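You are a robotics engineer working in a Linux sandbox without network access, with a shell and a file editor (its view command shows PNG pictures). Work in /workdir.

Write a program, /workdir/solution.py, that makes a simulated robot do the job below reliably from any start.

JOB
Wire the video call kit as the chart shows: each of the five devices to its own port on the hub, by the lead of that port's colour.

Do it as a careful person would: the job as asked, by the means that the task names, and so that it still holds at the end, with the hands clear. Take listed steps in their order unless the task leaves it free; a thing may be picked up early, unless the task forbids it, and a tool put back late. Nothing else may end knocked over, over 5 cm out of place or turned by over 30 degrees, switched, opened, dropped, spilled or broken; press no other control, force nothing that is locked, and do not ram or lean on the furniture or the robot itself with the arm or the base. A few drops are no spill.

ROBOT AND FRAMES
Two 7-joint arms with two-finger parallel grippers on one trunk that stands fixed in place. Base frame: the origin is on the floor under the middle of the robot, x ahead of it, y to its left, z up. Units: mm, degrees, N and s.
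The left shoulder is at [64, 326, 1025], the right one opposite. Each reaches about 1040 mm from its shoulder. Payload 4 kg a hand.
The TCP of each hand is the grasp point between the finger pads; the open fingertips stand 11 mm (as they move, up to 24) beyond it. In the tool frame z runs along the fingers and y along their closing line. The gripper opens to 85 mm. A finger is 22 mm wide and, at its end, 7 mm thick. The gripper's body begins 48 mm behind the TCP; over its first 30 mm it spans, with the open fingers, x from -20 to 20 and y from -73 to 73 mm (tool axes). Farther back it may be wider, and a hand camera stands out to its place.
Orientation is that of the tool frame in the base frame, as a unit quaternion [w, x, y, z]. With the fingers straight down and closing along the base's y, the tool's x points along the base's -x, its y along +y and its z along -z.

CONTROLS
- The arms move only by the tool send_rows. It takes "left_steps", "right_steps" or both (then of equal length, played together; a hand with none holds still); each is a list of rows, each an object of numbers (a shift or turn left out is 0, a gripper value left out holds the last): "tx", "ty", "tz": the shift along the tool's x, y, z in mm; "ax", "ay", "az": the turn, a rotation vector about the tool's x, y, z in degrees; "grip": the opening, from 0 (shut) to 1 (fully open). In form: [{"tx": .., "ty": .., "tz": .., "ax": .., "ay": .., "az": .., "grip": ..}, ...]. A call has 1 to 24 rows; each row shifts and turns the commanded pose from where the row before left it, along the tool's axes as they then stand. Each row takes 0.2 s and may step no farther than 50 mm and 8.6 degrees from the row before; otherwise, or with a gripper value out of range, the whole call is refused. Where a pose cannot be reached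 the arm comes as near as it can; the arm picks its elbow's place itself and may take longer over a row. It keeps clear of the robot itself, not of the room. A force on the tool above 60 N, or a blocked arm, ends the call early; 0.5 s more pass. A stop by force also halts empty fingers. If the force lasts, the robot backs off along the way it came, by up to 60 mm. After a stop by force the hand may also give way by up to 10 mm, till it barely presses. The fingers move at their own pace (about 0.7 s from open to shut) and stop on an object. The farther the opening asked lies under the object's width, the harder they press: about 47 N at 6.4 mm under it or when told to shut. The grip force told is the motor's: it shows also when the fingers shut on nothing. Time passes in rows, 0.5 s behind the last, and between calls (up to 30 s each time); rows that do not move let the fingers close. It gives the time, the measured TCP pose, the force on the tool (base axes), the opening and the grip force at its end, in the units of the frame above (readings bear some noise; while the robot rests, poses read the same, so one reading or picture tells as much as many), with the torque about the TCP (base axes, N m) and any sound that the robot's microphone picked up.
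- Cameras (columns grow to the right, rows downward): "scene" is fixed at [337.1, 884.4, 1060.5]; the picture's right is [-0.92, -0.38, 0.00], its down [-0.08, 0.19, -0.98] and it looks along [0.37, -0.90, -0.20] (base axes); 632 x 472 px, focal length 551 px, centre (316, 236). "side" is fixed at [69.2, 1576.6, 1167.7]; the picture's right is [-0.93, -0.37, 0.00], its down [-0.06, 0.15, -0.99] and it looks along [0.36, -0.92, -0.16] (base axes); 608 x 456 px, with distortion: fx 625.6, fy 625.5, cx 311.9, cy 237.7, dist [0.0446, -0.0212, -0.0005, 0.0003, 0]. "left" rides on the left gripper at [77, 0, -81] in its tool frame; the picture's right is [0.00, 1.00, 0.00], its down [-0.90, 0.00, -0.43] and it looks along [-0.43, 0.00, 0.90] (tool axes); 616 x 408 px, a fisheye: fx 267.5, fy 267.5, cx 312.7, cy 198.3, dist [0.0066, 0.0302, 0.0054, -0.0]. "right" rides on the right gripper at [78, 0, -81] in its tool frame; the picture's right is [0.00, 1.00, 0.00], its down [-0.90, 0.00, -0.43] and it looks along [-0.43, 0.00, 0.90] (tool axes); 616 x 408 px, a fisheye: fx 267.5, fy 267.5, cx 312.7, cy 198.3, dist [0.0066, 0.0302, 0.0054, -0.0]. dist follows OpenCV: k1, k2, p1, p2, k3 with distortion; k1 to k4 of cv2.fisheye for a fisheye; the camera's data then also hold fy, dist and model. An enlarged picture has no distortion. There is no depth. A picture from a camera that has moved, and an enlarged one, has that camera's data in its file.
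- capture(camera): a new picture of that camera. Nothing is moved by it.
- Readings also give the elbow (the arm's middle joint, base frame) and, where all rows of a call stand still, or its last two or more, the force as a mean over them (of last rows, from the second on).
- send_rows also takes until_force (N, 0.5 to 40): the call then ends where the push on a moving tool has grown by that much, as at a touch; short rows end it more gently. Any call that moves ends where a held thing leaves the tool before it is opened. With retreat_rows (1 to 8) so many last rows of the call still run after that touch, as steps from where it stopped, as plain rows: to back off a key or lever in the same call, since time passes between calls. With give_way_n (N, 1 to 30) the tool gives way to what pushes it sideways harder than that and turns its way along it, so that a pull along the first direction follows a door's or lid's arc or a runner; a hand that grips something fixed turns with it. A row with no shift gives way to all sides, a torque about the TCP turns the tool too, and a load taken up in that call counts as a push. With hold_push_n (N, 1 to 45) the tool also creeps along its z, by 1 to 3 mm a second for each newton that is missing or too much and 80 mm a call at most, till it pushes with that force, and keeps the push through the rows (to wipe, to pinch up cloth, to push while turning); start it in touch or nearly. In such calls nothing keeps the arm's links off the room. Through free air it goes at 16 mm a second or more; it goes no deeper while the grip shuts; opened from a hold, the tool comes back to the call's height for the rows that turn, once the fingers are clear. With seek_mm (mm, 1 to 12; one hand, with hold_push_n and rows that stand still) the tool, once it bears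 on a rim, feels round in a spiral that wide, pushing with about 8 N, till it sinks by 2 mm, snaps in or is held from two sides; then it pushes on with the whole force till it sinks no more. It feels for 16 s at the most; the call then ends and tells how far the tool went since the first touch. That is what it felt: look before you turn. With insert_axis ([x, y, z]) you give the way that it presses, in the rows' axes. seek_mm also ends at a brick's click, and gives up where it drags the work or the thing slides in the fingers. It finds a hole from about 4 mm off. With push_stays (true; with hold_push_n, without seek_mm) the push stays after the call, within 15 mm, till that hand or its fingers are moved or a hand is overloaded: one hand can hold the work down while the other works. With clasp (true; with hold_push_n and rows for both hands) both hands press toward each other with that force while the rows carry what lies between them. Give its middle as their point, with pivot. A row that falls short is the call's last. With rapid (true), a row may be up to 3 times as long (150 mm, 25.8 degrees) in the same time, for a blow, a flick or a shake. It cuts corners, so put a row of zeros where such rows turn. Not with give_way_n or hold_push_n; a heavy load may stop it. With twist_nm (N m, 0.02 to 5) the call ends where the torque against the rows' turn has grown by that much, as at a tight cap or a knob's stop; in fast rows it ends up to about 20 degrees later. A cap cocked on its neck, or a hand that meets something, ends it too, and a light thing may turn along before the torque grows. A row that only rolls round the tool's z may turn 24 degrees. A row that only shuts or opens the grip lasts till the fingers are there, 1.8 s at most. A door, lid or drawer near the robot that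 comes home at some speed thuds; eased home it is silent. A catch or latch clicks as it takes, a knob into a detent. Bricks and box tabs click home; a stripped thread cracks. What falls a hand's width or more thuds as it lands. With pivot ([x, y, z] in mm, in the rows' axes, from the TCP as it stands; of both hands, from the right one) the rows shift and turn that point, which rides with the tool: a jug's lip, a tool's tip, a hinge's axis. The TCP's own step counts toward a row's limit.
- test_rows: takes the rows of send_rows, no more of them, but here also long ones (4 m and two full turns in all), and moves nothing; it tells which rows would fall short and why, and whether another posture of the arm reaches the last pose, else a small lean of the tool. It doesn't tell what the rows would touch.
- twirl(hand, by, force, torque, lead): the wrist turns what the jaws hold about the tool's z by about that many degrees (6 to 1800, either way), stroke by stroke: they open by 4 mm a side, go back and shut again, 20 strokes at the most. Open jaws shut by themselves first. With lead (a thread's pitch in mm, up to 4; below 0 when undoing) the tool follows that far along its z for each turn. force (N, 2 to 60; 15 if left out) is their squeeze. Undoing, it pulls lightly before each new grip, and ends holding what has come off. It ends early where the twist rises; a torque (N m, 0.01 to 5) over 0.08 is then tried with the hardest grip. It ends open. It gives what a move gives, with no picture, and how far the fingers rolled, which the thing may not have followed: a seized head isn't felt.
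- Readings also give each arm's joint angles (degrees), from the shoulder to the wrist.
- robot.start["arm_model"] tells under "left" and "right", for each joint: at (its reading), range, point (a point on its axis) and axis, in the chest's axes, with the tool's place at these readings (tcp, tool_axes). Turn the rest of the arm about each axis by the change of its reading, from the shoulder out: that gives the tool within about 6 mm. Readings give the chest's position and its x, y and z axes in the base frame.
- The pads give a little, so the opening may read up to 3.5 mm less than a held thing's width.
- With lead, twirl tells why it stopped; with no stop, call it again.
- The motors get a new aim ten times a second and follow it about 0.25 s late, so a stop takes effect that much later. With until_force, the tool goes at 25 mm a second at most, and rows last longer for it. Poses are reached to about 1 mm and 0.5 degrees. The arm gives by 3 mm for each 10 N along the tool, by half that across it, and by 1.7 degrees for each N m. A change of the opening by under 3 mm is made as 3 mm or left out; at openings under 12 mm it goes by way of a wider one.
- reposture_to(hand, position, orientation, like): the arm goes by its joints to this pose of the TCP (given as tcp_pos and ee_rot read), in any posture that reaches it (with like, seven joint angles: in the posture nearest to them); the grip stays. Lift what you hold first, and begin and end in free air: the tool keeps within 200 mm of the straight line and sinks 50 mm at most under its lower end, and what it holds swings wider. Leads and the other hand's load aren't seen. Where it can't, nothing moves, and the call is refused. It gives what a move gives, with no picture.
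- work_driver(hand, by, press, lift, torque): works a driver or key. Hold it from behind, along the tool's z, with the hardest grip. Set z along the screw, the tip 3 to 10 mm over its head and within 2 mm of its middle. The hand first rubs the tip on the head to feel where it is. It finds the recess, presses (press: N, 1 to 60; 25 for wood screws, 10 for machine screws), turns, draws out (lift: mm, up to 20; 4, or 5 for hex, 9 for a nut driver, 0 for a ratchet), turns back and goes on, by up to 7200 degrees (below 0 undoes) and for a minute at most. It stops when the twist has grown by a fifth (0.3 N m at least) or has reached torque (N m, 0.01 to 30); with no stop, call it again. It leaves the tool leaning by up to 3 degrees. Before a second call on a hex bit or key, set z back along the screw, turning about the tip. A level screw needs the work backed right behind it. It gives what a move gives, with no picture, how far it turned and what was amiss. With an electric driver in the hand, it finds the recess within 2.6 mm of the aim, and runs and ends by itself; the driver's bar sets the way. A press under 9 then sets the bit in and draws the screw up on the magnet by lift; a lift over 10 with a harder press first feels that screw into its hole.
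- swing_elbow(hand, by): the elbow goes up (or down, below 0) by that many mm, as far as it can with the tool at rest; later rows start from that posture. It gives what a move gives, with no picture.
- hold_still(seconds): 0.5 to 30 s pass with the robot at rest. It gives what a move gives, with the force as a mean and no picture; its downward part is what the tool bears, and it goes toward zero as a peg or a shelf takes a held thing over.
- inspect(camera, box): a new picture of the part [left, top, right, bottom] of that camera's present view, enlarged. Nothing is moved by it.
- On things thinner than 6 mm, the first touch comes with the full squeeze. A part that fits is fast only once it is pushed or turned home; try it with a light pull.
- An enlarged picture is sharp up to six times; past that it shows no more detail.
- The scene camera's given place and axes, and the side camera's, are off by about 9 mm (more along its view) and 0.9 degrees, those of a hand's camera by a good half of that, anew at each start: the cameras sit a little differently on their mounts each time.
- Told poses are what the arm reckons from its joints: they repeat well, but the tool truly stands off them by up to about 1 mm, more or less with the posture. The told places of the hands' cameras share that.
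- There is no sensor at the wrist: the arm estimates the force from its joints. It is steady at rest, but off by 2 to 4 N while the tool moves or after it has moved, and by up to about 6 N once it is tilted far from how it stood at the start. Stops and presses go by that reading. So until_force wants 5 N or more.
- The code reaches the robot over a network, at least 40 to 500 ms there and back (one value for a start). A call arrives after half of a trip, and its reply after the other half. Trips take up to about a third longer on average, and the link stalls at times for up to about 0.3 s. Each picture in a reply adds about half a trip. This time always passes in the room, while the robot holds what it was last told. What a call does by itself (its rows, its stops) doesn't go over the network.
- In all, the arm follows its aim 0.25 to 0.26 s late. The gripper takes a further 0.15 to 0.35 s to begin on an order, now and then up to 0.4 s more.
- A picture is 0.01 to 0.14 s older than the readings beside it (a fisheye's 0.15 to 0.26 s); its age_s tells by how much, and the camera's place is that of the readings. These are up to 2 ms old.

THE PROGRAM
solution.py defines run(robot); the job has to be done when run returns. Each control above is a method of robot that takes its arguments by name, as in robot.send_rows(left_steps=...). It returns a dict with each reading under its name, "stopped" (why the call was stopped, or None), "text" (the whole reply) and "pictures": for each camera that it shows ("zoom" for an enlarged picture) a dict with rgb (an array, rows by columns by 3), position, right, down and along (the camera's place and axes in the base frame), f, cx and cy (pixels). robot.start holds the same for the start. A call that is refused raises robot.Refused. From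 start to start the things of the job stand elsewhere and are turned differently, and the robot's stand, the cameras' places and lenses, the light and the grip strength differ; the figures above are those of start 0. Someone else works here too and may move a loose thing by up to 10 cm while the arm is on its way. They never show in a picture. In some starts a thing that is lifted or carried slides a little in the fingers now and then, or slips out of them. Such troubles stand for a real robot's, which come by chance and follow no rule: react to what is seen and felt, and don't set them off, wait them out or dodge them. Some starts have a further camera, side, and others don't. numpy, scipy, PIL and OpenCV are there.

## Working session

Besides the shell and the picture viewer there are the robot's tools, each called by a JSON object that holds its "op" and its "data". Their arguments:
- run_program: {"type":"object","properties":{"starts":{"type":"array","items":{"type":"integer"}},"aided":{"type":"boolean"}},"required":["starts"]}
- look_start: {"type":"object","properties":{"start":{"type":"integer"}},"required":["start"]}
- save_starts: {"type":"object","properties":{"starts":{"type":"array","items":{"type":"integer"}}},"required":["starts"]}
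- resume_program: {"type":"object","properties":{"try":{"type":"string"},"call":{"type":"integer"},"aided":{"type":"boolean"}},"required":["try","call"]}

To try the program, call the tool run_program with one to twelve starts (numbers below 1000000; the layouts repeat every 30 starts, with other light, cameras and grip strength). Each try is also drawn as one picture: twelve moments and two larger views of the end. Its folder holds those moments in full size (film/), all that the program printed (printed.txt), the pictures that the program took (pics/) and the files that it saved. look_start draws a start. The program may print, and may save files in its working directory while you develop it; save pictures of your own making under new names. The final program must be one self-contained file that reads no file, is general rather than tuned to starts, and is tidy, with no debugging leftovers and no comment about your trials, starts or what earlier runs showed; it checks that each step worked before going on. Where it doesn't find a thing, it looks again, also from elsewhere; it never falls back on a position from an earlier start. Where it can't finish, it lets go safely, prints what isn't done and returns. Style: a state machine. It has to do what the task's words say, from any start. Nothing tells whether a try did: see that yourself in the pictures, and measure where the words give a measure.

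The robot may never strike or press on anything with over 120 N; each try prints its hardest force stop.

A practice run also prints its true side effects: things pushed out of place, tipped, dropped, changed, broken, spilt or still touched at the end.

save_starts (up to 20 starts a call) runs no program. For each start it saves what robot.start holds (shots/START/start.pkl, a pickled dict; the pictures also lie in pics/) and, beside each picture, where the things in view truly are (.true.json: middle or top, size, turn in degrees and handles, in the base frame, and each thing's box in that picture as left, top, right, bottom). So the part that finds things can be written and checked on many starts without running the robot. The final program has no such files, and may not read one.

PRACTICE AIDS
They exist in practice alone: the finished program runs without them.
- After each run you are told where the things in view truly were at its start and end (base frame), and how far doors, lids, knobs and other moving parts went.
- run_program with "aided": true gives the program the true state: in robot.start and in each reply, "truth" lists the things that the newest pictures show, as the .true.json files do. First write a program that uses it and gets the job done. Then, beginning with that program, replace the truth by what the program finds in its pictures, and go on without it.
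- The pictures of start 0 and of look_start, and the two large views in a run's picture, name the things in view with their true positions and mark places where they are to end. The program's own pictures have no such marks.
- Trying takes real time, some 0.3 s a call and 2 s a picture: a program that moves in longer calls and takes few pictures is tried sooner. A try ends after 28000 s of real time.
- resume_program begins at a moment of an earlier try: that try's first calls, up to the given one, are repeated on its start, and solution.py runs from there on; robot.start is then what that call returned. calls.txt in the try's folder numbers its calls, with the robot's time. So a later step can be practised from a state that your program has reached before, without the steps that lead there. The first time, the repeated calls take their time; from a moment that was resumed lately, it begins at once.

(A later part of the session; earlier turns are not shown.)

```bash
cd /workdir && cat src/p4_plan.py
```

```text
# ---------------------------------------------------------------- grips and clear spots

Grip = namedtuple("Grip", "position axes opening held cost")
BLOCKED = 30.0      # the cost from which on a grip is likely to catch another cord
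ARCH = 195.0        # how far from the faces a wired cord bows out


def in_gripper(points, opening, margin):
    """Which of these points of the tool frame lie within the outline of the hand and its camera."""
    x, y, z = points.T
    depths = [-200, -100, -80, -64, -40, -17, 11, TIP]
    half = opening / 2
    thick = np.interp(z, depths, [45, 45, 38, 20, 20, 19, 14, 11])
    wide = np.interp(z, depths, [45, 50, 62, 62 + half / 3, half + 42, half + 30, half + 14, half + 7.5])
    hand = (np.abs(x) < thick + margin) & (np.abs(y) < wide + margin) & (z < TIP)
    return hand | ((x > 0) & (x < 102 + margin) & (np.abs(y) < 25 + margin) & (z < -56 + margin))


def lowest_tip(position, axes, opening):
    return (position + grid([-11, 11], [-1, 1], [TIP]) * [1, opening / 2 + 7.5, 1] @ axes.T)[:, 2].min()


def sag(axes, opening, width):
    """By how much a leaning hand has to sink for its lower fingertip to stay down as it shuts."""
    return abs(axes[2, 1]) * (opening - width) / 2


def bite(held):
    """How far the fingertips reach past a held plug's shoulders, on the side where they do so least."""
    shape = held.shape
    shoulder = np.array([0, shape.width / 2, shape.height / 2 - 2]) * (shape.kind != "round")
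    edges = [held.at(np.outer(np.arange(-13, 14), X) + shoulder * [1, side, 1]) for side in (-1, 1)]
    return min(np.where(np.abs(edge[:, 0]) < 11, TIP - edge[:, 2], 0).max() for edge in edges)


def squared(held):
    """The held plug as the closing pads leave it: midway between them and in line with them."""
    nose = unit(held.axes[:, 0] * [1, 0, 1])
    swing = Rotation.from_rotvec(np.cross(held.axes[:, 0], nose)).as_matrix()
    return Plug(held.shape, held.position * [1, 0, 1], swing @ held.axes)


class Scene:
    """The kit and the loose plugs, with the pictures that show the cords."""

    def __init__(self, kit, views, plugs):
        self.kit, self.views, self.plugs = kit, views, plugs

    def fronts(self, place):
        """Points on the kit's fronts, and on the plugs in them, near this place."""
        kit = self.kit
        ys = np.arange(kit.ports[0].place[1] - 75, kit.ports[-1].place[1] + 60, 8)
        feet = np.array([kit.spot(0, y) for y in ys if abs(y - place[1]) < 220]).reshape(-1, 3)
        points = [feet + height * Z for height in np.arange(6, KIT_HEIGHT, 6)] + [feet - 7 * kit.inward]
        return np.concatenate(points + [self.body(port.plug) for port in kit.ports
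                                        if port.plug and np.linalg.norm(port.plug.position - place) > 10])

    @staticmethod
    def body(plug):
        size = [1, plug.shape.width, plug.shape.height]
        return plug.at(grid(np.arange(-20, 21, 5), [-0.5, 0.5], [-0.3, 0.5]) * size)

    def cords(self, plug):
        """Points on other leads near this plug: those that lie on the table, and raised ones."""
        views = [view for view in self.views if view.sees(plug.position)]
        colours = [colour for colour in COLOURS if colour != plug.colour]
        nose = plug.at(grid([BODY / 2 - 1, BODY / 2 + plug.shape.nose + 2], [-8, 8], [-6, 6]))

        def on_leads(points):
            found = covered(views, points, [colour for colour in colours if colour != "white"])
            pale = np.flatnonzero(covered(views, points, ["white"])) if "white" in colours else []
            if len(pale):    # bare metal looks much like the white lead
                found[pale] |= ~np.any([v.within(v.silhouette(nose), points[pale]) for v in views], 0)
            return found

        level = self.kit.table + CORD / 2
        around = grid(np.arange(-30, 21, 2), np.arange(-40, 41, 2), [0]) @ turn(plug.yaw * Z).T
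        low = around + [*plug.position[:2], level]
        high = np.concatenate([low + height * Z for height in range(6, 50, 6)])
        high = high[on_leads(high)]
        if len(high):
            eye = views[0].position
            high = high[~on_leads(eye + (high - eye) * ((level - eye[2]) / (high[:, 2:] - eye[2])))]
        return low[on_leads(low)], high

    def grips(self, plug):
        """The ways to take a plug or cord by its sides without striking anything, the best first."""
        shape = plug.shape
        solids = np.concatenate([self.fronts(plug.position)] + [
            self.body(other) for other in self.plugs if np.linalg.norm(other.position - plug.position) > 10])
        solids = solids[np.linalg.norm(solids - plug.position, axis=1) < 190]
        low, high = self.cords(plug)
        floor = max(self.kit.table, plug.position[2] - shape.height / 2 - (6 if shape.kind == "cord" else 3))
        low = low[low[:, 2] > floor - 8]
        grips = []
        for cost, axes, back, opening in stances(plug):
            position = plug.at(-back * X) - TIP * axes[:, 2]
            position += axes[:, 2] * (floor - lowest_tip(position, axes, opening)) / axes[2, 2]
            held = plug.held(position + sag(axes, opening, shape.width) * axes[:, 2], axes)
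            shallow = max(5 - bite(held), 0) * (shape.kind != "cord")
            if shallow > 3.5 or in_gripper((solids - position) @ axes, opening, 2.5).any():
                continue
            cost += 2 * shallow ** 2
            x, y, _ = np.abs((low - position) @ axes).T
            pinched = (x < 13) & (y < opening / 2 - 1) & (y > shape.width / 2 + 1)
            trodden = (x < 13) & (y < opening / 2 + 9)
            cost += 2 * pinched.sum() + (2 if shape.kind == "cord" else 0.15) * trodden.sum()
            raised = (high - position) @ axes
            raised = np.abs(raised[in_gripper(raised, opening, 1)])
            cost += 0.1 * len(raised) + 2 * (raised[:, 1] < opening / 2).sum()
            grips.append(Grip(position, axes, opening, squared(held), cost))
        return sorted(grips, key=lambda grip: grip.cost)

    def clutter(self, spot, colour):
        """The share of the table round this spot that isn't seen bare, this lead apart."""
        points = spot + grid(np.arange(-40, 41, 4), np.arange(-52, 53, 4), [0])
        seen = np.array([view.sees(points, 2) for view in self.views])
        bare = np.array([sum(view.sample(view.maps[name], points[None])[0] for name in ("table", colour))
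                         for view in self.views]) > 0.5
        near = np.exp(-0.5 * (np.linalg.norm(points - spot, axis=1) / 30) ** 2)
        return 1 - float(np.average((bare & seen).sum(0) / np.maximum(seen.sum(0), 1), weights=near))

    def pinches(self, colour):
        """Pieces of this lead's cord that lie by themselves on the table."""
        kit = self.kit
        ys = np.arange(kit.ports[0].place[1] - 150, kit.ports[-1].place[1] + 200, 3)
        points = kit.spot(0, 0, CORD / 2) + grid(np.arange(-215, -10, 3), ys, [0]) @ kit.axes.T
        tried, pieces = [], []
        for point in points[covered(self.views, points, [colour])]:
            if all(np.linalg.norm(point - other) > 18 for other in tried):
                tried.append(point)
                pieces.append(cord_at(self.views, colour, point))
        return [piece for piece in pieces if piece]

    def cover(self, colour, plug):
        """How likely this lead, once wired, lies in the way of a grip on that plug."""
        first, second = (port.place[1] for port in self.kit.pair(colour))
        arch = np.array([self.kit.spot(ARCH * (1 - abs(2 * share - 1)) ** 0.45, first + share * (second - first))
                         for share in np.linspace(0, 1, 81)])
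        return np.exp(-0.5 * (np.linalg.norm(arch - plug.position, axis=1).min() / 45) ** 2)


def stances(plug):
    """How the hand may stand to a plug or cord: cost, axes, how far back on it, and opening."""
    if plug.shape.kind == "cord":
        for yaw, lean in product((0, 180), (0, 7, -7)):
            yield abs(lean) / 2, tool_axes(plug.yaw + yaw, 0, lean), 0, 16
        return
    square = plug.shape.kind != "round"
    roll = np.clip(plug.roll, -30, 30) * square
    for tilt, lean, back, (spare, twist) in product((15, 8, 25, 33), (0, 7, -7, 14, -14), (2, 6, 10),
                                                    ((12, 0), (5, 0), (12, 15), (12, -15))):
        cost = ((tilt - 13) ** 2 / 35 + (back - 2) ** 2 / 12 + 3 * (spare < 12) + abs(twist) / 3
                + ((lean + roll - plug.roll) ** 2 / 12 if square else lean ** 2 / 49))
        yield cost, tool_axes(plug.yaw + twist, tilt + plug.pitch, lean + roll), back, plug.shape.width + spare


# ---------------------------------------------------------------- routes
# A route is a list of legs, each a list of tool poses, from a grip on. The last leg ends in touch.

def placing(held, position, axes):
    """The tool's pose that puts the held thing at this pose."""
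    tool = axes @ held.axes.T
    return position - tool @ held.position, tool


def before(kit, place, held, standoff):
    """The tool's pose that holds the plug straight before this place, so far off."""
    if held.shape.kind == "round":
        side = unit(np.cross(-Z, held.axes[:, 0]))
        held = Plug(held.shape, held.position, np.array([held.axes[:, 0], side, np.cross(held.axes[:, 0], side)]).T)
    return placing(held, place - (standoff + BODY / 2 + held.shape.nose) * kit.inward, kit.axes)


def standoff(held):
    """From how far off the camera sees the port's frame clear of the held plug's body."""
    tilt = np.degrees(np.arcsin(held.axes[2, 0]))
    return max(32, 20 * np.tan(np.radians(min(tilt + 43, 77))) - held.shape.nose)


def drawn_back(position, axes, distance=90):
    return position - distance * axes[:, 2], axes


def lifted(grip):
    return drawn_back(grip.position, grip.axes)


def way_in(arm, kit, grip, flipped):
    """The way down to a grip: a pose in free air, one to look from the side, one above it; or None."""
    for distance, height, way in product((110, 90), (100, 60), (110, -110, 60, -60)):
        above, axes = drawn_back(grip.position, grip.axes, distance)
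        aside = above + 45 * Z - way * np.sign(axes[:, 1] @ kit.inward) * axes[:, 1]
        poses = [(aside + height * Z, axes), (aside, axes), (above, axes)]
        if (way > 0 or kit.gap(aside) > 70) and arm.can_follow(poses, flipped):
            return poses
    return None


def to_port(kit, port, grip):
    position, axes = before(kit, port.place, grip.held, standoff(grip.held))
    return [[lifted(grip), (position - 15 * kit.inward + 50 * Z, axes), (position, axes)],
            [before(kit, port.place, grip.held, -30)]]


def relayed(kit, landing, route, grip):
    """The route, but first the whole lead is lifted clear of the others and its free plug laid down.

    That plug hangs in line with the held one, and is let down so that it falls on its broad side.
    """
    (start, *arrival), last = route(grip)
    upright = kit.axes @ tool_axes(0, 70)
    touch = landing + (kit.cord(grip.held.colour) + 50) * Z + 25 * kit.inward - upright @ grip.held.position
    onward = unit((arrival[0][0] - touch) * [1, 1, 0])
    fall = onward if grip.held.shape.kind == "on side" else kit.inward
    top, down = touch + 60 * Z - 45 * fall, touch - 45 * Z + 27 * fall
    return [[start, (np.array([top[0], grip.position[1], top[2]]), upright)],
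            [(top, upright), (down, upright), (down + 80 * (onward - Z), upright), *arrival], last]


def to_spot(spot, yaw, roll, grip):
    """Lay the plug on the table; rolled over far enough, it topples onto its broad side."""
    height = grip.held.shape.height / 2 + 8 * (roll != 0)
    position, axes = placing(grip.held, spot + height * Z, turn(yaw * Z) @ turn(roll * X))
    return [[lifted(grip), (position + 85 * Z, axes), (position + 20 * Z, axes)], [(position - 10 * Z, axes)]]


def by_cord(spot, ahead, length, grip):
    """Draw a plug to the spot by its cord, which is held so far from it; it lies that way ahead."""
    along = grip.axes @ grip.held.axes[:, 0]
    axes = turn(wrap(heading(ahead) - heading(along)) * Z) @ grip.axes
    position = spot - (length + 10) * ahead - axes @ grip.held.position
    height = min(length + 45, 110) * Z
    return [[(grip.position + height, grip.axes), (position + 60 * ahead + height, axes),
             (position + 25 * Z, axes)], [(position - 4 * Z, axes)]]


def first_reachable(arm, kit, grips, route, wrists=None):
    """The first of these grips that the arm can get to and carry through, with the wrist's way; or None."""
    tried = set()
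    for grip in grips:
        if grip.axes.tobytes() not in tried:
            tried.add(grip.axes.tobytes())
            poses = [(grip.position, grip.axes), *sum(route(grip), [])]
            poses.append(drawn_back(*poses[-1], 70))
            for flipped in wrists or (arm.side < 0, arm.side > 0):
                if arm.can_follow(poses, flipped) and way_in(arm, kit, grip, flipped):
                    return grip, flipped
    return None


# ---------------------------------------------------------------- choosing the next move

Plan = namedtuple("Plan", "cost kind arm flipped plug grip route source port")
TOPPLE = 52.0       # the roll from which a plug on its narrow side falls on its broad side


def count_near(plug, others):
    return sum(other.colour == plug.colour and np.linalg.norm(other.position - plug.position) < 12
               for other in others)


def cheapest(entries, count=None):
    return sorted(entries, key=lambda entry: entry[0])[:count]


class Planner:
    """Lists the moves that are possible: wiring a plug, or making one fit to be wired."""

    def __init__(self, scene, arms, barred=(), tried=()):
        self.scene, self.kit, self.arms, self.barred, self.tried = scene, scene.kit, arms, barred, tried
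        self.grips = {plug: self.grips_on(plug) for plug in scene.plugs}
        self.usable = [plug for plug, grips in self.grips.items() if grips and grips[0].cost < BLOCKED]

    def grips_on(self, plug):
        return [] if count_near(plug, self.barred) else self.scene.grips(plug)

    def plans(self, failures):
        found, hindrances = [], self.hindrances()
        for colour in COLOURS:
            free = [port for port in self.kit.pair(colour) if not port.wired]
            lead = [plug for plug in self.scene.plugs if plug.colour == colour]
            plans = [plan for port in free for plan in self.wirings(lead, port)]
            free = [port for port in free if not port.plug]
            if free and (failures[colour, "wire"] > 1 or not any(plan.grip.cost < BLOCKED / 2 for plan in plans)):
                plans += self.remedies(lead, free, failures[colour, "move"])
            urgency = hindrances[colour] - 25 * (len(lead) == 1) if len(free) == 2 else -30
            for plan in plans:
                setbacks = failures[colour, plan.kind] + count_near(plan.plug, self.tried)
                held_back = 100 * failures[plan.plug.colour, "clear"]
                found.append(plan._replace(cost=plan.cost + urgency + 8 * setbacks + held_back))
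        return sorted(found, key=lambda plan: plan.cost)

    def hindrances(self):
        """For each lead not yet begun, how much harder the rest of the job gets if it comes first."""
        waiting = [colour for colour in COLOURS if not any(port.plug for port in self.kit.pair(colour))]
        plugs = [plug for plug in self.scene.plugs if plug.colour in waiting]
        ease = {plug: max([0.3] + [1 - grip.cost / (2 * BLOCKED) for grip in self.grips[plug][:1]]) for plug in plugs}
        spared = {(colour, plug): 1 - self.scene.cover(colour, plug) for colour, plug in product(waiting, plugs)}

        def merit(order):
            return sum(max([0] + [ease[plug] * np.prod([spared[earlier, plug] for earlier in order[:number]])
                                  for plug in plugs if plug.colour == colour])
                       for number, colour in enumerate(order))

        merits = {colour: max(merit(order) for order in permutations(waiting) if order[0] == colour)
                  for colour in waiting}
        return Counter({colour: 60 * (max(merits.values()) - value) for colour, value in merits.items()})

    def best(self, kind, plug, grips, routes, source=None, port=None):
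        """For each arm, the plan by the first of these routes (cost, route) that it can follow."""
        for arm in self.arms:
            if not any(arm.spare_reach(grip.position, grip.axes) > 12 for grip in grips):
                continue
            for cost, route in routes:
                way = first_reachable(arm, self.kit, grips, route)
                if way:
                    grip, flipped = way
                    strain = 6 * ramp(arm.spare_reach(*route(grip)[-1][-1]), 150, 30)
                    yield Plan(cost + grip.cost + strain, kind, arm, flipped, plug, grip, route, source, port)
                    break

    def serves(self, spot, port):
        """Whether one arm reaches both this spot and the port."""
        return any(arm.spare_reach(port.place, tool_axes(0, 25)) > 40
                   and arm.spare_reach(spot + TIP * Z, tool_axes()) > 70 for arm in self.arms)

    def spots(self, colour, ys, goal):
        """Spots for a plug on the free table with their costs, the best first; those tried before cost more."""
        tried = [plug.position for plug in self.tried if plug.colour == colour and plug.shape.kind != "cord"]
        entries = []
        for gap, y in product((85, 105, 125, 145), ys):
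            spot = self.kit.spot(gap, y)
            stale = sum(np.exp(-(np.linalg.norm(spot - place) / 70) ** 2) for place in tried)
            entries.append((abs(y - goal) / 40 + abs(gap - 120) / 20 + 100 * self.scene.clutter(spot, colour)
                            + 5 * stale, spot))
        return cheapest(entries)

    # ---- wiring

    def wirings(self, lead, port):
        direct = partial(to_port, self.kit, port)
        if port.plug:
            yield from self.best("replug", port.plug, self.grips_on(port.plug), [(-30, direct)], port, port)
            return
        anchored = self.kit.mate(port).plug is not None
        relays = [] if anchored else self.relays(port)
        for plug in lead:
            if plug.shape.kind != "on side":
                routes = [(0, direct)] if anchored else [
                    (self.grips[other][0].cost, direct) for other in lead if self.can_stay(other, plug, port)]
                yield from self.best("wire", plug, self.grips[plug], routes + relays, port=port)

    def can_stay(self, other, plug, port):
        """Whether the other plug can lie where it is meanwhile, and the cord ends without a loop."""
        kit, mate = self.kit, self.kit.mate(port)
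        on_left = (plug.position - other.position) @ plug.axes[:, 1] > 0
        return (other is not plug and other in self.usable and on_left == (port.place[1] > mate.place[1])
                and np.linalg.norm(other.position - port.place) < kit.cord(port.colour) - 90
                and np.linalg.norm((other.position - port.place + 50 * kit.inward)[:2]) > 60
                and any(first_reachable(arm, kit, self.grips[other], partial(to_port, kit, mate))
                        for arm in self.arms))

    def relays(self, port):
        """Routes to this port that first lay the lead's other plug on a clear spot, with their costs."""
        mate = self.kit.mate(port)
        way = np.sign(port.place[1] - mate.place[1])
        ys = port.place[1] - way * np.arange(60, self.kit.cord(port.colour) - 100, 25)
        return [(cost + 10, partial(relayed, self.kit, spot, partial(to_port, self.kit, port)))
                for cost, spot in self.spots(port.colour, ys, mate.place[1]) if self.serves(spot, mate)][:12]

    # ---- making a lead fit to be wired

    def remedies(self, lead, free, attempt):
        """Plans that lay a plug of this lead anew, or that take another lead off it."""
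        for plug in lead:
            if plug in self.usable:
                grips = self.grips[plug][:30]
                routes = self.layings(plug, grips[0].held, self.better_spots(free, plug.position, 200), attempt)
                if len(free) == 2:
                    routes = self.shiftings(plug, free) + [(cost + 15, route) for cost, route in routes]
                yield from self.best("move", plug, grips, [(cost + 25, route) for cost, route in routes])
        if lead or len(free) == 2:
            yield from self.pulls(lead, free)
        if len(free) == 1:
            mate = self.kit.mate(free[0])
            bother = 25 if any(plug.shape.kind == "on side" for plug in lead) else 45
            routes = [(cost + bother, route) for cost, route in self.relays(mate)]
            yield from self.best("replug", mate.plug, self.grips_on(mate.plug), routes, mate, mate)
        if not any(plug in self.usable for plug in lead):
            yield from self.clearings(lead, free[0].colour)

    def better_spots(self, free, place, span):
        """Clear spots within a span of this place for a loose plug, toward its ports and within its cord."""
        kit, colour = self.kit, free[0].colour
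        arm = max(self.arms, key=lambda arm: arm.spare_reach(place, tool_axes()))
        ys = np.arange(kit.ports[0].place[1] - 100, kit.ports[-1].place[1] + 70, 25)
        goal = np.mean([port.place[1] for port in free])
        return cheapest([(cost + 15 * (not any(self.serves(spot, port) for port in free)), spot)
                         for cost, spot in self.spots(colour, ys[np.abs(ys - place[1]) < span], goal)
                         if arm.spare_reach(spot + TIP * Z, tool_axes()) > 40
                         and (len(free) == 2 or np.linalg.norm(spot - kit.mate(free[0]).place) < kit.cord(colour) - 80)], 8)

    def has_room(self, held, spot, yaw, roll):
        position, axes = placing(held, spot + 8 * Z, turn(yaw * Z) @ turn(roll * X))
        return not in_gripper((self.scene.fronts(spot) - position) @ axes, 35, 10).any()

    def layings(self, plug, held, spots, attempt=0):
        """Routes that lay this plug on one of these spots, broad side down, with their costs.

        A plug that is turned out of line with its cord springs back instead of toppling.
        """
        rolls = [0] if held.shape.kind != "on side" else [TOPPLE, -TOPPLE] if attempt % 2 else [-TOPPLE, TOPPLE]
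        return cheapest([(cost + abs(wrap(yaw - plug.yaw)) / (4 if roll else 15) + 10 * (roll != rolls[0]),
                          partial(to_spot, spot, yaw, roll))
                         for (cost, spot), yaw, roll in product(spots, range(-90, 91, 30), rolls)
                         if self.has_room(held, spot, yaw, roll)], 20)

    def shiftings(self, plug, free):
        """Routes that lift a loose lead by this plug and lay it out straight, with their costs."""
        kit, routes, on_side = self.kit, [], plug.shape.kind == "on side"
        for (cost, spot), way in product(self.better_spots(free, plug.position, 400), (1, -1)):
            landing = kit.spot(110, spot[1] - way * (kit.cord(plug.colour) - 130))
            cost += (100 if on_side else 30) * self.scene.clutter(landing, plug.colour)
            for yaw in (90, 60):
                stance = spot, way * yaw, -way * TOPPLE * on_side
                if kit.ports[0].place[1] - 30 < landing[1] < kit.ports[-1].place[1] + 50 \
                        and self.has_room(self.grips[plug][0].held, *stance):
                    routes.append((cost + 2 * (yaw < 90), partial(relayed, kit, landing, partial(to_spot, *stance))))
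        return cheapest(routes, 16)

    def pulls(self, lead, free):
        """Ways to draw a plug that can't be taken, or wasn't found, into the open by its cord."""
        kit, colour = self.kit, free[0].colour
        anchor = kit.mate(free[0]).place if len(free) == 1 else None
        bother = 40 if any(plug in self.usable and plug.shape.kind != "on side" for plug in lead) else 25
        pieces = []
        for piece in self.scene.pinches(colour):
            way = min((plug.position - piece.position for plug in lead), key=np.linalg.norm,
                      default=100 * piece.axes[:, 0])
            if np.linalg.norm(way) > 40 and not count_near(piece, [*self.barred, *self.tried]):
                pieces.append((np.linalg.norm(way), piece, np.sign(way @ piece.axes[:, 0])))
        count = 0
        for length, piece, sense in cheapest(pieces):
            piece = piece.nudged(np.array([0, 0, 0, 0, 0, 180 * (sense < 0)]))
            grips = [grip for grip in self.scene.grips(piece) if grip.cost < BLOCKED / 2]
            if not grips:
                continue
            routes = []
            for cost, spot in self.better_spots(free, piece.position, 200):
                side = piece.axes[1, 0] if anchor is None else spot[1] - anchor[1]
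                ahead = np.sign(side) * kit.axes[:, 1]
                routes.append((cost + bother + length / 15, partial(by_cord, spot, ahead, length)))
            yield from self.best("pull", piece, grips, routes)
            count += 1
            if count == 3:
                return

    def clearings(self, lead, colour):
        """Ways to unplug another lead that lies over a plug of this one, and to lay it aside."""
        for port, plug in product(self.kit.ports, lead):
            here, there = port.place[1], self.kit.mate(port).place[1]
            cover = self.scene.cover(port.colour, plug)
            nearer = abs(plug.position[1] - here) < abs(plug.position[1] - there)
            if port.colour != colour and port.wired and self.kit.mate(port).wired and nearer and cover > 0.4:
                grips, way = self.grips_on(port.plug), np.sign(there - here)
                spots = self.spots(port.colour, there + way * np.arange(-100, 151, 25), there)
                routes = self.layings(port.plug, grips[0].held, spots[::2][:12]) if grips else []
                yield from self.best("clear", port.plug, grips,
                                     [(cost + 110 - 30 * cover, route) for cost, route in routes], port)
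```

```bash
cd /workdir && cat src/p5_job.py
```

```text
# ---------------------------------------------------------------- the job

class State(Enum):
    FIND_KIT = auto()
    CALIBRATE = auto()
    SURVEY = auto()
    CHOOSE = auto()
    LOOK = auto()
    GRASP = auto()
    UNPLUG = auto()
    CARRY = auto()
    AIM = auto()
    ENTER = auto()
    PRESS = auto()
    BACK_OFF = auto()
    RELEASE = auto()
    SET_DOWN = auto()
    LET_GO = auto()
    FINISH = auto()
    DONE = auto()


TRAVEL_HEIGHT = 1040.0
MOST_MOVES, MOST_FAULTS = 60, 6
GIVE = 0.4       # by which the hand yields, unseen by its readings, at a light touch
SEARCH = [(0, 0, 0), (0, 0, 0), (0, 2.5, 4), (0, -2.5, -4), (2, 0, -6), (-2, 0, 6)]   # left, up, roll


class Job:
    """Each state is a method that does one step, checks it, and returns the next state."""

    def __init__(self, robot):
        self.arms = [Arm(robot, name, robot.start) for name in ("left", "right")]
        self.sightings, self.kit, self.bare = [], None, {}
        self.scene, self.plan = None, None
        self.barred, self.tried = [], []    # what can't be taken in this scene; what was ever tried
        self.target, self.held, self.hole = None, None, None
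        self.moves, self.tries, self.searches, self.faults, self.failures = 0, 0, 0, 0, Counter()

    def run(self, state=State.FIND_KIT):
        while state is not State.DONE:
            log("==", state.name); tag(state.name)  #DEV
            try:
                state = getattr(self, state.name.lower())()
            except Exception as error:
                import traceback; log("FAULT", traceback.format_exc())  #DEV
                print(f"The step {state.name} broke off: {error!r}")
                state = self.after_fault(state)

    def after_fault(self, state):
        """Put down what is held and look again; after several faults, stop."""
        self.faults += 1
        if state is State.FINISH:
            return State.DONE
        if self.held and state is not State.LET_GO:
            return State.LET_GO
        return State.SURVEY if self.kit and self.faults < MOST_FAULTS else State.FINISH

    # ---- getting about

    def rise(self, arm):
        """Get clear of the table and the kit, as a move by the joints may sag."""
        if arm.aim[0][2] < TRAVEL_HEIGHT - 60:
            clear, axes = drawn_back(*arm.aim)
            arm.move((clear, axes), (np.array([min(clear[0], 600), clear[1], TRAVEL_HEIGHT]), axes))
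        for _ in range(3):
            if arm.aim[0][2] < TRAVEL_HEIGHT - 60:
                arm.swing_up(TRAVEL_HEIGHT)

    def park(self, arm):
        position = np.array([450.0, 480 * arm.side, TRAVEL_HEIGHT])
        if np.linalg.norm(arm.aim[0] - position) > 20:
            self.rise(arm)
            arm.jump(position, tool_axes(0, 15), arm.side < 0) or arm.jump(position, tool_axes(0, 15))

    def take_turn(self, arm):
        """Only one arm is over the table at a time."""
        self.park(next(other for other in self.arms if other is not arm))

    def look_at(self, arm, points):
        """A picture of these points, with its colours told apart."""
        view = arm.look(points)
        return view and paint(view, self.bare[arm])

    # ---- the kit

    def sight(self, arm, target, half, axes, distance, pitch=0.0):
        self.take_turn(arm)
        if arm.jump(arm.facing(target, axes, distance, pitch), axes, arm.side < 0):
            told = arm.zoom(target + grid([0], [-half, 0, half], [-45, 45]))
            self.sightings += find_frames(arm, told, target) if told else []

    def find_kit(self):
        """Look along the table for the ten ports, and again from elsewhere while one is missing."""
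        self.park(self.arms[1])
        passes = [(700, 30, 0), (700, 45, 120), (780, 15, 0), (620, 30, 120), (780, 45, 60)]
        for x, tilt, offset in passes:
            for y in np.arange(640, -600, -220) - offset:
                target = self.kit.spot(0, y, PORT_HEIGHT) if self.kit else np.array([x, y, 780.0])
                self.sight(self.arms[int(y < 60)], target, 150, tool_axes(0, tilt), 350)
            if len(self.sightings) > 3:
                self.kit = Kit(self.arms, self.sightings)
                if self.kit.complete:
                    return State.CALIBRATE
        self.kit = None
        return State.FINISH

    def calibrate(self):
        """See the hub from many sides, and the fingers, to learn how each camera sits."""
        ys = np.array([port.place[1] for port in self.kit.ports])
        pads = []
        for arm in self.arms[::-1]:
            hub = self.kit.spot(0, np.median(ys) + 20 * arm.side, PORT_HEIGHT)
            for yaw, tilt, lean, distance, pitch in ((0, 30, 0, 520, 0), (0, 10, -30, 280, 0),
                                                     (-40, 30, 0, 280, 0), (40, 30, 0, 280, 0),
                                                     (0, 15, 20, 280, 0), (0, 20, 0, 210, 15)):
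                axes = tool_axes(yaw, tilt, lean * arm.side)
                self.sight(arm, hub, min(115, 0.35 * distance), axes, distance, pitch)
            self.rise(arm)
            arm.grip(FULL_OPENING)
            if arm.jump(self.kit.spot(150, hub[1] + 300 * arm.side, 260), tool_axes(), arm.side < 0):
                position, axes = arm.pose
                pads.append((arm, arm.pose, arm.opening,
                             arm.zoom(position + grid([11], [-58, 58], [-40, 35]) @ axes.T)))
            arm.grip(40)
        Kit(self.arms, self.sightings)
        self.kit = Kit(self.arms, self.sightings, [mark for pad in pads for mark in find_pads(*pad)])
        dump("kit", dict(ports=[(p.colour, p.place) for p in self.kit.ports], axes=self.kit.axes))  #DEV
        return State.SURVEY if self.kit.complete else State.FINISH

    # ---- choosing

    def survey(self):
        """Picture the table from above and find the loose plugs."""
        kit, views = self.kit, []
        first, last = kit.ports[0].place[1], kit.ports[-1].place[1]
        stops = list(enumerate(np.linspace(first + 15, last + 60, 4)))
        if np.linalg.norm(self.arms[0].aim[0][:2] - [450, 480]) > 20:
            stops.reverse()
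        for number, y in stops:
            arm, axes = self.arms[int(y < 0)], tool_axes(0, 5)
            self.take_turn(arm)
            self.rise(arm)
            eye = kit.spot(195 - 70 * ((number + self.searches) % 2), y + 25 * (self.searches % 3), 360)
            position = eye - arm.camera(np.zeros(3), axes).position
            if not any(arm.jump(position - nearer * X, axes) for nearer in (0, 35, 70)):
                continue
            for side in (-1, 1):
                view = arm.look(np.array([kit.spot(gap, y + side * way)
                                          for gap, way in product((-15, 125, 265), (-15, 290))]))
                bare = table_colour(view, kit.spot(0, y) + grid(np.arange(-210, -15, 7), np.arange(-300, 300, 7), [0]))
                if bare is not None:
                    self.bare[arm] = bare
                if arm in self.bare:
                    views.append(paint(view, self.bare[arm]))
        low, high = kit.spot(260, first - 200)[:2], kit.spot(0, last + 260)[:2]
        self.check_seats(views)
        plugs = []
        for colour in COLOURS:
            seated = [port.plug for port in kit.pair(colour) if port.plug]
            if len(seated) < 2:
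                found = find_plugs(views, colour, low, high, kit.table, seated)
                plugs += [plug for plug in found if kit.gap(plug.position) > 0][:2 - len(seated)]
        for plug in plugs: log("plug", plug.colour, plug.shape.kind, plug.position, "yaw %.0f pitch %.0f score %.2f" % (plug.yaw, plug.pitch, plug.score))  #DEV
        dump("scene", dict(plugs=[(tuple(p.shape), p.position, p.axes, p.score) for p in plugs], wired=[p.wired for p in kit.ports]))  #DEV
        self.scene, self.barred = Scene(kit, views, plugs), []
        return State.CHOOSE

    def check_seats(self, views):
        """A port stays wired while its plug is seen home, unless one was heard to come loose."""
        wired = [port for port in self.kit.ports if port.wired]
        for port in self.kit.ports:
            seeing = [view for view in views if view.sees(self.kit.seat(port).position, 15)]
            if seeing:
                port.plug = plug_in(self.kit, port, seeing)
                port.wired &= port.plug is not None and self.kit.gap(port.plug.position) < BODY / 2 + 4
        if any([arm.heard("pop") for arm in self.arms]) and all(port.wired for port in wired):
            for port in self.kit.pair(self.plan.plug.colour):
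                port.wired = False
        for port in self.kit.ports: (port in wired) != port.wired and log("UNWIRED", port.colour, port.place[1], port.plug and port.plug.position)  #DEV

    def choose(self):
        if all(port.wired for port in self.kit.ports) or self.moves >= MOST_MOVES:
            return State.FINISH
        if max(arm.readings["time"] for arm in self.arms) > 4500: return State.FINISH  #DEV
        options = Planner(self.scene, list(self.bare), self.barred, self.tried).plans(self.failures)
        for p in options[:4]: log("plan", p.kind, p.arm.name[0], p.plug.colour, p.plug.shape.kind, p.plug.position[:2].round(), "->", p.port and round(p.port.place[1]), route_args(p.route), "grip %.1f" % p.grip.cost, "cost %.1f" % p.cost)  #DEV
        if not options:
            self.searches += 1
            return State.SURVEY if self.searches < 3 else State.FINISH
        self.plan, self.target = options[0], options[0].plug
        self.moves += 1
        return State.LOOK

    def give_up(self):
        """Count this move as failed, so that the planner turns to others in time."""
        self.failures[self.plan.plug.colour, self.plan.kind] += 1
        self.tried.append(self.target)
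        self.held = None
        return State.SURVEY

    # ---- taking a plug

    def look(self):
        """Look closely at the chosen plug from two places, and plan the grip anew."""
        _, _, arm, flipped, plug, grip, route, source, _ = self.plan
        self.take_turn(arm)
        self.rise(arm)
        start, *stops = way_in(arm, self.kit, grip, flipped)
        if not arm.jump(*start, flipped):
            log("barred", "no way in")  #DEV
            self.barred.append(plug)
            return State.CHOOSE
        if source:
            return State.GRASP if arm.move(stops[-1], opening=grip.opening) else self.give_up()
        views = [arm.move(pose, opening=grip.opening)
                 and self.look_at(arm, plug.position + grid([-55, 55], [-55, 55], [0])) for pose in stops]
        seen = self.close_look(plug, views) if all(views) else None
        if seen is None:
            return self.give_up()
        if seen.shape != plug.shape:
            self.scene.plugs[self.scene.plugs.index(plug)] = seen
            return State.CHOOSE
        way = first_reachable(arm, self.kit, Scene(self.kit, views, self.scene.plugs).grips(seen), route, [flipped])
        if way is None or way[0].cost > BLOCKED + 15 * self.failures[plug.colour, "pull"] + 30 * self.searches:
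            log("barred", way and way[0].cost)  #DEV
            self.barred.append(plug)
            return State.CHOOSE
        self.plan = self.plan._replace(plug=seen, grip=way[0])
        log("grip", way[0].opening, way[0].held.position, "tilt %.0f lean %.0f" % tuple(np.degrees(np.arcsin(way[0].held.axes[2, :2]))), "cost %.1f" % way[0].cost)  #DEV
        return State.GRASP

    def close_look(self, plug, views):
        """The plug or piece of cord as these close pictures show it; None if it isn't there."""
        if plug.shape.kind == "cord":
            seen = cord_over(views, plug.colour, plug.position)
            log('cord', seen and seen.position)  #DEV
            return seen and seen.nudged(np.array([0, 0, 0, 0, 0, 180 * (seen.axes[:, 0] @ plug.axes[:, 0] < 0)]))
        fits = [Plug(shape, plug.position, plug.axes).fit(views, (10, 10, 6, 10, 10, 20))
                for shape in lying(plug.colour)]
        seen = max(fits, key=likelihood)
        log("close", seen.shape.kind, seen.position, "yaw %.1f pitch %.1f roll %.1f" % (seen.yaw, seen.pitch, np.degrees(np.arcsin(seen.axes[2, 1]))), [np.round(f.scores, 2).tolist() for f in fits])  #DEV
        if seen.score < 0.5:
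            return None
        if seen.shape.kind == "on side" and abs(seen.roll) > 52:
            return Plug(SHAPES[plug.colour], seen.position, seen.axes @ turn(-90 * np.sign(seen.roll) * X))
        level = self.kit.table + seen.shape.height / 2
        if abs(seen.position[2] - level) < 2.2 and abs(seen.pitch) < 5:
            flat = Plug(seen.shape, np.array([*seen.position[:2], level]), turn(seen.yaw * Z))
            flat = flat.fit(views, (3, 3, 0.05, 0.2, 0.1, 5), (2, 1.5))
            return flat if flat.score > seen.score - 0.15 else seen
        return seen

    def grasp(self):
        """Feel down to the table, shut the fingers, and check by width and by sight."""
        arm, plug, grip = self.plan.arm, self.plan.plug, self.plan.grip
        down = grip.axes[:, 2]
        arm.move((grip.position - 70 * down, grip.axes), opening=grip.opening)
        arm.move((grip.position - 22 * down, grip.axes), step=15)
        on_table = lowest_tip(grip.position, grip.axes, grip.opening) < self.kit.table + 0.5
        touched = not arm.move((grip.position + 7 * on_table * down, grip.axes), step=2.5, until_force=6)
        short = (grip.position - arm.pose[0]) @ down
        log("touch", touched, "short %.1f" % short)  #DEV
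        if short < 6:
            felt = lowest_tip(*arm.pose, grip.opening) - self.kit.table
            if touched and abs(felt) < 2.2 and abs(plug.pitch) < 0.5:
                plug = Plug(plug.shape, plug.position + felt * Z, plug.axes)
            arm.shift((sag(grip.axes, grip.opening, plug.shape.width) - touched) * down)
            width = arm.grip(0)
            self.held = squared(plug.held(*arm.pose))
            if self.check_grip(width):
                self.tries = 0
                return State.UNPLUG if self.plan.source else State.CARRY
            arm.grip(grip.opening)
        arm.shift(-60 * down, step=15)
        return self.give_up()

    def check_grip(self, width):
        held = self.held
        log("width", width)  #DEV
        if held.shape.kind == "cord":
            return self.holding() and width < CORD + 1.5
        shape = min(lying(held.colour), key=lambda shape: abs(width - shape.width))
        if not -1.5 < width - shape.width < 1.8:
            return False
        self.held = Plug(shape, held.position + (shape.height - held.shape.height) / 2 * held.axes[:, 2], held.axes)
        seen, _ = self.see_held((5, 3, 0.2, 4, 0.3, 3))
        self.held = seen or self.held
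        return seen is not None

    def see_held(self, spread):
        """The plug as seen between the fingers (None if it isn't there), and the picture."""
        arm = self.plan.arm
        position, axes = arm.pose
        expected = self.held.carried(position, axes)
        view = self.look_at(arm, expected.at(grid([-32, 36 + standoff(self.held)], [-20, 20], [-8, 8])))
        view.blind = [view.silhouette(position + grid([-11, 11], side * (arm.opening / 2 + np.array([-0.5, 7])),
                                                      [-14, TIP]) @ axes.T) for side in (-1, 1)]
        seen = expected.fit([view], spread, (3, 2, 1.5, 1.5))
        slid = expected.fit([view], (6, 3, 4, 6, 15, 4))
        for name, p in (("held", seen), ("wide", slid)): log(name, p.colour, np.round(np.r_[(p.position - expected.position) @ expected.axes, turn_between(expected.axes, p.axes)], 1).tolist(), "tip", ((p.tip - expected.tip) @ expected.axes).round(1), "score %.2f" % p.score, "w", arm.opening)  #DEV
        dump("held", dict(shape=tuple(seen.shape), position=expected.position, axes=expected.axes))  #DEV
        if slid.score > seen.score + 0.1:
            seen = slid
        return seen.held(position, axes) if seen.score > 0.5 else None, view

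    def holding(self):
        return self.plan.arm.opening > max(self.held.shape.width - 4, 0.15)

    def unplug(self):
        """Draw the held plug straight out of its port."""
        arm, port = self.plan.arm, self.plan.source
        arm.shift(-(self.held.shape.nose + 32) * self.kit.inward, step=3)
        if not arm.arrived(8):
            return State.RELEASE
        port.wired &= not arm.heard("pop")
        if not self.holding():
            arm.grip(40)
            return self.give_up()
        self.plan = self.plan._replace(grip=self.plan.grip._replace(position=arm.aim[0]))
        return State.CARRY

    def carry(self):
        """Follow the route up to its last leg, feeling for a cord that catches."""
        plan, arm = self.plan, self.plan.arm
        askew = plan.kind == "wire" and abs(arm.opening - self.held.shape.width) > 1.05
        if askew or self.held.shape != plan.plug.shape:
            return State.SET_DOWN
        for leg in plan.route(plan.grip._replace(held=self.held))[:-1]:
            arrived = arm.move(*leg, step=14, until_force=16)
            if not self.holding():
                log("LOST")  #DEV
                arm.grip(40)
                return self.give_up()
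            if not arrived or not arm.arrived(12):
                log("STOPPED", arm.readings["stopped"])  #DEV
                return State.SET_DOWN
            arm.reckon()
        return State.AIM if plan.port else State.LET_GO

    # ---- plugging in

    def nose_at(self, point, rotation=(0, 0, 0)):
        """The tool's pose with the held plug's tip at this point, turned about it from straight."""
        position, axes = before(self.kit, point, self.held, 0)
        swing = turn(self.kit.axes @ rotation)
        return point + swing @ (position - point), swing @ axes

    def tip(self):
        return self.held.carried(*self.plan.arm.pose).tip

    def depth(self):
        return -self.kit.gap(self.tip())

    def snapped(self):
        self.plan.port.wired = self.plan.arm.heard("snap")
        return self.plan.port.wired

    def aim(self):
        """Find the plug and the hole in one picture; a touch beside the hole tells the tip's distance."""
        arm, port, inward = self.plan.arm, self.plan.port, self.kit.inward
        arm.ease_shoulder()
        arm.move(self.nose_at(port.place - standoff(self.held) * inward), step=10)
        pose = arm.pose
        seen, view = self.see_held((3, 3, 1, 4, 0.3, 3))
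        if seen is None:
            return State.SET_DOWN
        hole = find_hole(view, port)
        self.held, self.hole = seen, port.place if hole is None else hole
        beside = self.hole + 7 * self.kit.axes[:, 1]
        arm.move(self.nose_at(beside - 12 * inward), step=10)
        arm.move(self.nose_at(beside + 24 * inward), step=1.5, until_force=7)
        short = self.depth() - GIVE
        arm.shift(-8 * inward, step=4)
        seen = self.held.carried(*pose)
        ray = seen.tip - view.position
        moved = Plug(seen.shape, seen.position - short * ray / (ray @ inward), seen.axes)
        gauged = moved.fit([view], (0.1, 1, 10, 3, 20, 2), (3, 2, 1.5, 1.5), (BODY / 2 + seen.shape.nose) * X)
        log("gauge", port.colour, "short %.1f" % short, "hole", None if hole is None else np.round(hole - port.place, 2).tolist(), "tip", (gauged.tip - seen.tip).round(1), "turn", turn_between(seen.axes, gauged.axes).round(1), "score %.2f" % gauged.score)  #DEV
        dump("gauged", dict(shape=tuple(seen.shape), position=gauged.position, axes=gauged.axes))  #DEV
        if abs(short) > 10:
            self.tries += 3
            return State.BACK_OFF
        self.held = gauged.held(*pose)
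        return State.ENTER

    def enter(self):
        """Bring the nose to the hole till it touches lightly."""
        arm, inward = self.plan.arm, self.kit.inward
        left, up, roll = SEARCH[self.tries]
        self.held = self.held.nudged(np.array([0, 0, 0, roll, 0, 0]))
        arm.settle(self.nose_at(self.hole + self.kit.axes @ [-4, left, up]), step=5)
        arm.heard("snap")
        arm.shift((self.held.shape.nose + 12) * inward, step=1.5, until_force=8)
        log("ENTER", self.held.colour, self.tries, "depth %.1f" % self.depth(), "off", np.round(self.tip() - self.hole, 1)[1:], arm.force)  #DEV
        return State.PRESS if self.depth() > -2 else State.BACK_OFF

    def press(self):
        """Push harder and harder till the plug snaps home, rocking it and keeping it straight."""
        arm, inward = self.plan.arm, self.kit.inward
        point, straighten, idle = self.tip(), np.zeros(3), arm.force @ inward + 2.5
        for number in range(14):
            if self.snapped():
                return State.RELEASE
            push, depth = idle - arm.force @ inward, self.depth()
            bearable = 15 if depth < 2 else 30 if depth < 5 else min(37 + 6 * self.tries, 48)
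            astray = np.linalg.norm(np.cross(self.tip() - self.hole, inward)) > 6
            if (number > 1 and push > bearable) or depth > self.held.shape.nose + 8 or astray or not self.holding():
                break
            point = point + (5 if push < 30 else 2.5) * inward
            rocking = [np.array([5, 0, 0]), np.array([0, 4, 0]), np.array([4, 0, 3])][number % 3] * (number > 0)
            arm.move(*(self.nose_at(point, straighten + share * rocking) for share in (1, 1, -1, -1, 0, 0)), step=8)
            askew = self.kit.axes.T @ arm.pose[1] @ turn_between(arm.pose[1], self.nose_at(point)[1])
            straighten = np.clip(straighten + askew, -6, 6)
            log("PRESS", self.held.colour, number, "depth %.1f" % self.depth(), "off", np.round(self.tip() - self.hole, 1)[1:], "askew", askew, arm.force, arm.sounds)  #DEV
        return State.BACK_OFF

    def back_off(self):
        """Ease the push, at which a plug may still snap home; else draw it out and try again.

        One that sticks is let go, to be taken anew with a straight grip.
        """
        arm = self.plan.arm
        arm.move(self.nose_at(self.tip() - 2 * self.kit.inward), step=4)
        if self.snapped() or not arm.shift(-(max(self.depth(), 0) + 8) * self.kit.inward, step=4, until_force=32):
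            return State.RELEASE
        if arm.heard("pop"):
            arm.shift(-15 * self.kit.inward, step=4)
        if not self.holding():
            return self.give_up()
        self.tries += 1
        return State.AIM if self.tries < len(SEARCH) else State.SET_DOWN

    def release(self):
        """Let go, draw back, and see that the plug sits against the face."""
        arm, port = self.plan.arm, self.plan.port or self.plan.source
        arm.move(self.nose_at(self.tip() - 2 * self.kit.inward), step=4)
        arm.grip(self.held.shape.width + 9)
        arm.shift(-60 * arm.aim[1][:, 2], step=12)
        seat = self.kit.seat(port)
        view = self.look_at(arm, seat.at(grid([-35, 25], [-25, 25], [-12, 12])))
        port.plug = plug_in(self.kit, port, [view])
        port.wired &= port.plug is not None
        log("SEAT", port.colour, port.plug and (np.round(port.plug.position - seat.position, 2).tolist(), "score %.2f" % port.plug.score))  #DEV
        if not port.wired or self.plan.source:
            return self.give_up()
        self.held, self.searches = None, 0
        for kind in ("wire", "move", "pull"):
            del self.failures[port.colour, kind]
        return State.SURVEY

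    # ---- putting down

    def set_down(self):
        """Take the held plug to a clear spot instead of where it was to go."""
        plan, arm = self.plan, self.plan.arm
        if not self.holding():
            return self.give_up()
        position, axes = arm.aim
        here = Grip(position + (60 if position[2] > self.kit.table + 100 else 0) * axes[:, 2], axes, 0, self.held, 0)
        now = Plug(self.held.shape, self.held.carried(position, axes).position, plan.plug.axes)
        free = [port for port in self.kit.pair(now.colour) if not port.plug or port is plan.source]
        planner = Planner(self.scene, [arm], tried=self.tried)
        spots = planner.better_spots(free, now.position, 200)
        for _, route in planner.layings(now, self.held, spots, self.failures[now.colour, "move"]):
            if arm.can_follow([arm.aim, *sum(route(here), [])], arm.flipped):
                log("lay", route.args)  #DEV
                arm.move(*route(here)[0], step=14, until_force=14)
                break
        return State.LET_GO

    def let_go(self):
        """Feel down till the table bears the plug, open, and draw back."""
        arm = self.plan.arm
        height = self.held.carried(*arm.pose).position[2] - self.kit.table
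        arm.shift(-(height + 4) * Z, step=3, until_force=6)
        arm.shift(Z)
        arm.grip(self.held.shape.width + 10)
        arm.shift(-60 * arm.aim[1][:, 2], step=12)
        return self.give_up()

    def finish(self):
        for arm in self.arms:
            self.park(arm)
        if self.kit is None:
            print("Not done: the ten ports were not found, so nothing is wired.")
        for colour in COLOURS if self.kit else ():
            missing = sum(not port.wired for port in self.kit.pair(colour))
            if missing:
                print(f"Not done: {missing} of the {colour} lead's plugs are not in their ports.")
        return State.DONE


def run(robot):
    Job(robot).run()
```

```bash
cd /workdir && ls && ls tmp | head -50 && grep -n "def relay" -A16 tmp/src_026/p4_plan.py | head -60 && cat st7.py && cat st8.py
```

```text
ba0.py
build.py
devlib.py
dl
edit.py
geo0.py
kin0.py
kin1.py
lastlog.sh
lg
lib0.py
lib1.py
meas0.py
mkresume.py
montage.py
mv.py
pics
pl.py
ports0.py
py
runs
scene.py
shots
show.py
solution.py
src
src_old1
st1.py
st2.py
st3.py
st4.py
st5.py
st6.py
st7.py
st8.py
start0
tmp
aims.py
aimset.pkl
cal1.py
cal2.pkl
cal2.py
cal3.py
col1.py
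evaim.py
evaim2.py
held1.py
held2.py
held3.py
inj.py
m.png
m1.png
m2.png
mkaim.py
offl.py
ortho.png
ortho.py
pad1.py
plan1.py
plan2.py
pr.py
probe.py
probe2.py
seatev.py
solution_016.py
solution_019.py
solution_023.py
solution_026.py
solution_028.py
src_023
src_026
t1.py
test_build.py
vis1.py
w1.py
300:    def relays(self, port):
301-        """Routes to this port that first lay the lead's other plug on a clear spot, with their costs."""
302-        mate = self.kit.mate(port)
303-        here, there = port.place[1], mate.place[1]
304-        ys = here + np.sign(there - here) * np.arange(60, self.kit.cord(port.colour) - 100, 25)
305-        return [(cost + 10, partial(to_port, self.kit, port, spot))
306-                for cost, spot in self.scene.clear_spots(port.colour, ys, there) if self.serves(spot, mate)][:12]
307-
308-    def replugs(self, port, routes):
309-        """Ways to draw the plug out of this port and put it in again."""
310-        grips = [] if count_near(port.plug, self.barred) else self.scene.grips(port.plug)
311-        return self.best("replug", port.plug, grips, routes, port)
312-
313-    def wirings(self, lead, port):
314-        direct = partial(to_port, self.kit, port, None)
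315-        if port.plug:
316-            yield from self.replugs(port, [(-30, direct)])
import glob,re,numpy as np
rows=[]
for f in glob.glob('runs/02[678]*/log.txt'):
    st=None;cur=[]
    for l in open(f):
        w=l.split()
        if len(w)>2 and w[1]=='==':
            if cur and len(cur)>3: rows.append(np.array(cur))
            st=w[2];cur=[]
        elif st=='CARRY' and ' J [' in l: cur.append([int(x) for x in re.search(r' J \[([^]]*)\]',l)[1].split()])
m=np.array([np.r_[np.abs(r[:,1]).min(),np.abs(r[:,[0,2,4,6]]).max(0),r[:,3].max()] for r in rows])
print(len(m)); 
for q in (5,25,50,75,90,97): print(q,np.percentile(m,q,axis=0).round())
import glob,re,sys,numpy as np
out=[]
for f in sorted(glob.glob('runs/%s*/log.txt'%sys.argv[1])):
    L=open(f).read().replace('np.float64','').splitlines(); last=None; pend=None; seat=False
    for l in L:
        w=l.split()
        if len(w)<2: continue
        if w[1]=='plan' and last!='plan':
            pend=None; seat=False
            m=re.search(r'-> (-?\d+) \[array\(\[\s*(\S+),\s*(\S+)\]\)\] grip',l)
            if m and w[2] in('wire','replug'): pend=(w[4],float(m[2]),float(m[3]),float(m[1]))
        if w[1]=='SEAT' and w[3]!='None': seat=True
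        if w[1]=='plug' and pend and seat and w[2]==pend[0]:
            m=re.search(r'\[\s*(\S+)\s+(\S+)\s+(\S+?)\s*\] yaw (\S+) pitch (\S+)',l)
            way=np.sign(pend[3]-pend[2])
            out.append((pend[0],'side' in l,pend[1],float(m[1])-pend[1],(float(m[2])-pend[2])*way,float(m[4]),float(m[5]),float(m[1]))); pend=None
        last=w[1]
for c in ('blue','yellow','white','red','green'):
    o=[r for r in out if r[0]==c]
    if not o: continue
    a=np.array([r[2:] for r in o])
    print(c,len(o),'side',sum(r[1] for r in o),'dx %.0f±%.0f'%(a[:,1].mean(),a[:,1].std()),'dy %.0f±%.0f'%(a[:,2].mean(),a[:,2].std()),'x',sorted(a[:,5].round().astype(int).tolist())[:6],'|yaw|',sorted(np.abs(a[:,3]).round().astype(int).tolist()),'pitch',sorted(a[:,4].round().astype(int).tolist())[:4])
```

```bash
cd /workdir && cat mv.py && ls runs 2>/dev/null | tail -30; ls -d */ 
```

```text
import sys,re
def moves(run):
    out=[];cur=None;lastk=None
    for l in open(f'/workdir/runs/{run}/log.txt'):
        w=l.replace('np.float64','').split()
        if len(w)<2: continue
        t,k=int(w[0]),w[1]
        if k=='.' and cur is not None:
            for snd in('pop','thud'):
                if snd in l: cur.append(snd.upper())
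        if k in('.','pic'): continue
        pass
        if k=='kit': kit=' '.join(w[2:20])
        if k=='plan' and lastk!='plan':
            s=' '.join(w[2:]); s=re.sub(r'array|\.(?=[\],) ])|flat |round |cost.*|[(),]','',s); s=re.sub(r'\[ ','[',s); s=re.sub(r'\[+','[',s); s=re.sub(r'\]+',']',s).replace('[] ','').replace('-> None','').replace('grip ','g')
            cur=[str(t),s]; out.append(cur)
        elif cur is not None:
            if k=='close':
                m=re.search(r'\[\s*(\S+)\s+(\S+)\s+(\S+?)\s*\] yaw (\S+) pitch (\S+)',l); cur.append('c(z%.0f p%.0f%s)'%(float(m[3])-740,float(m[5]),' side' if 'on side' in l else ''))
            elif k=='cord': cur.append('cord'+(w[-1].strip(']') or w[-2]))
            elif k=='barred': cur.append('BARRED'+w[2][:4])
            elif k=='width': cur.append('w'+w[2])
            elif k=='gauge': cur.append('g%.0f'%float(w[4])) if abs(float(w[4]))>3 else 0
            elif k=='ENTER': cur.append('e%.0f'%float(w[5])); base=cur[-1]
            elif k=='PRESS': cur[-1]=base+'/%.0f@%.0f'%(float(w[5]),-float(re.findall(r'\[\s*(\S+)',l)[-1]))
            elif k=='SEAT': cur.append('SEAT' if w[3]!='None' else 'NOSEAT')
            elif k in('LOST','STOPPED','SEAT','lay','UNWIRED','SHORT'): cur.append(k)
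        lastk=k
    return kit,out
for run in [a for a in sys.argv[1:] if a[0]!='-']:
    kit,out=moves(run); print('#####',run,end=' ')
    for o in out:
        s=' '.join(o); s=re.sub(r' c\(z([3-9]|1[01]) p-?[0-5]\)| g[0-9]\.[0-9](?= )|wire ','',s); s=re.sub(' +',' ',s)
        if '-a' not in sys.argv and re.fullmatch(r'\d+ [lr] [a-z]+ \[[^]]*\] -> -?\d+( \[[^]]*\])?( g[0-9.]+)?( c\([^)]*\))? w[0-9.]+( g-?\d)? e-?\d+/\S+ SEAT',s): w=s.split(); print(w[0]+w[2][0],end=' ')
        else: print('\n ',s,end=' | ')
    print()
024_start0
025_start394
026_start420
026_start421
026_start422
026_start423
026_start424
026_start425
026_start427
026_start428
026_start429
026_start432
026_start441
026_start443
027_start451
027_start452
027_start454
027_start462
028_start455
028_start456
028_start457
028_start458
028_start459
028_start461
028_start471
028_start473
028_start481
028_start482
028_start484
028_start492
pics/
runs/
shots/
src/
src_old1/
start0/
tmp/
```

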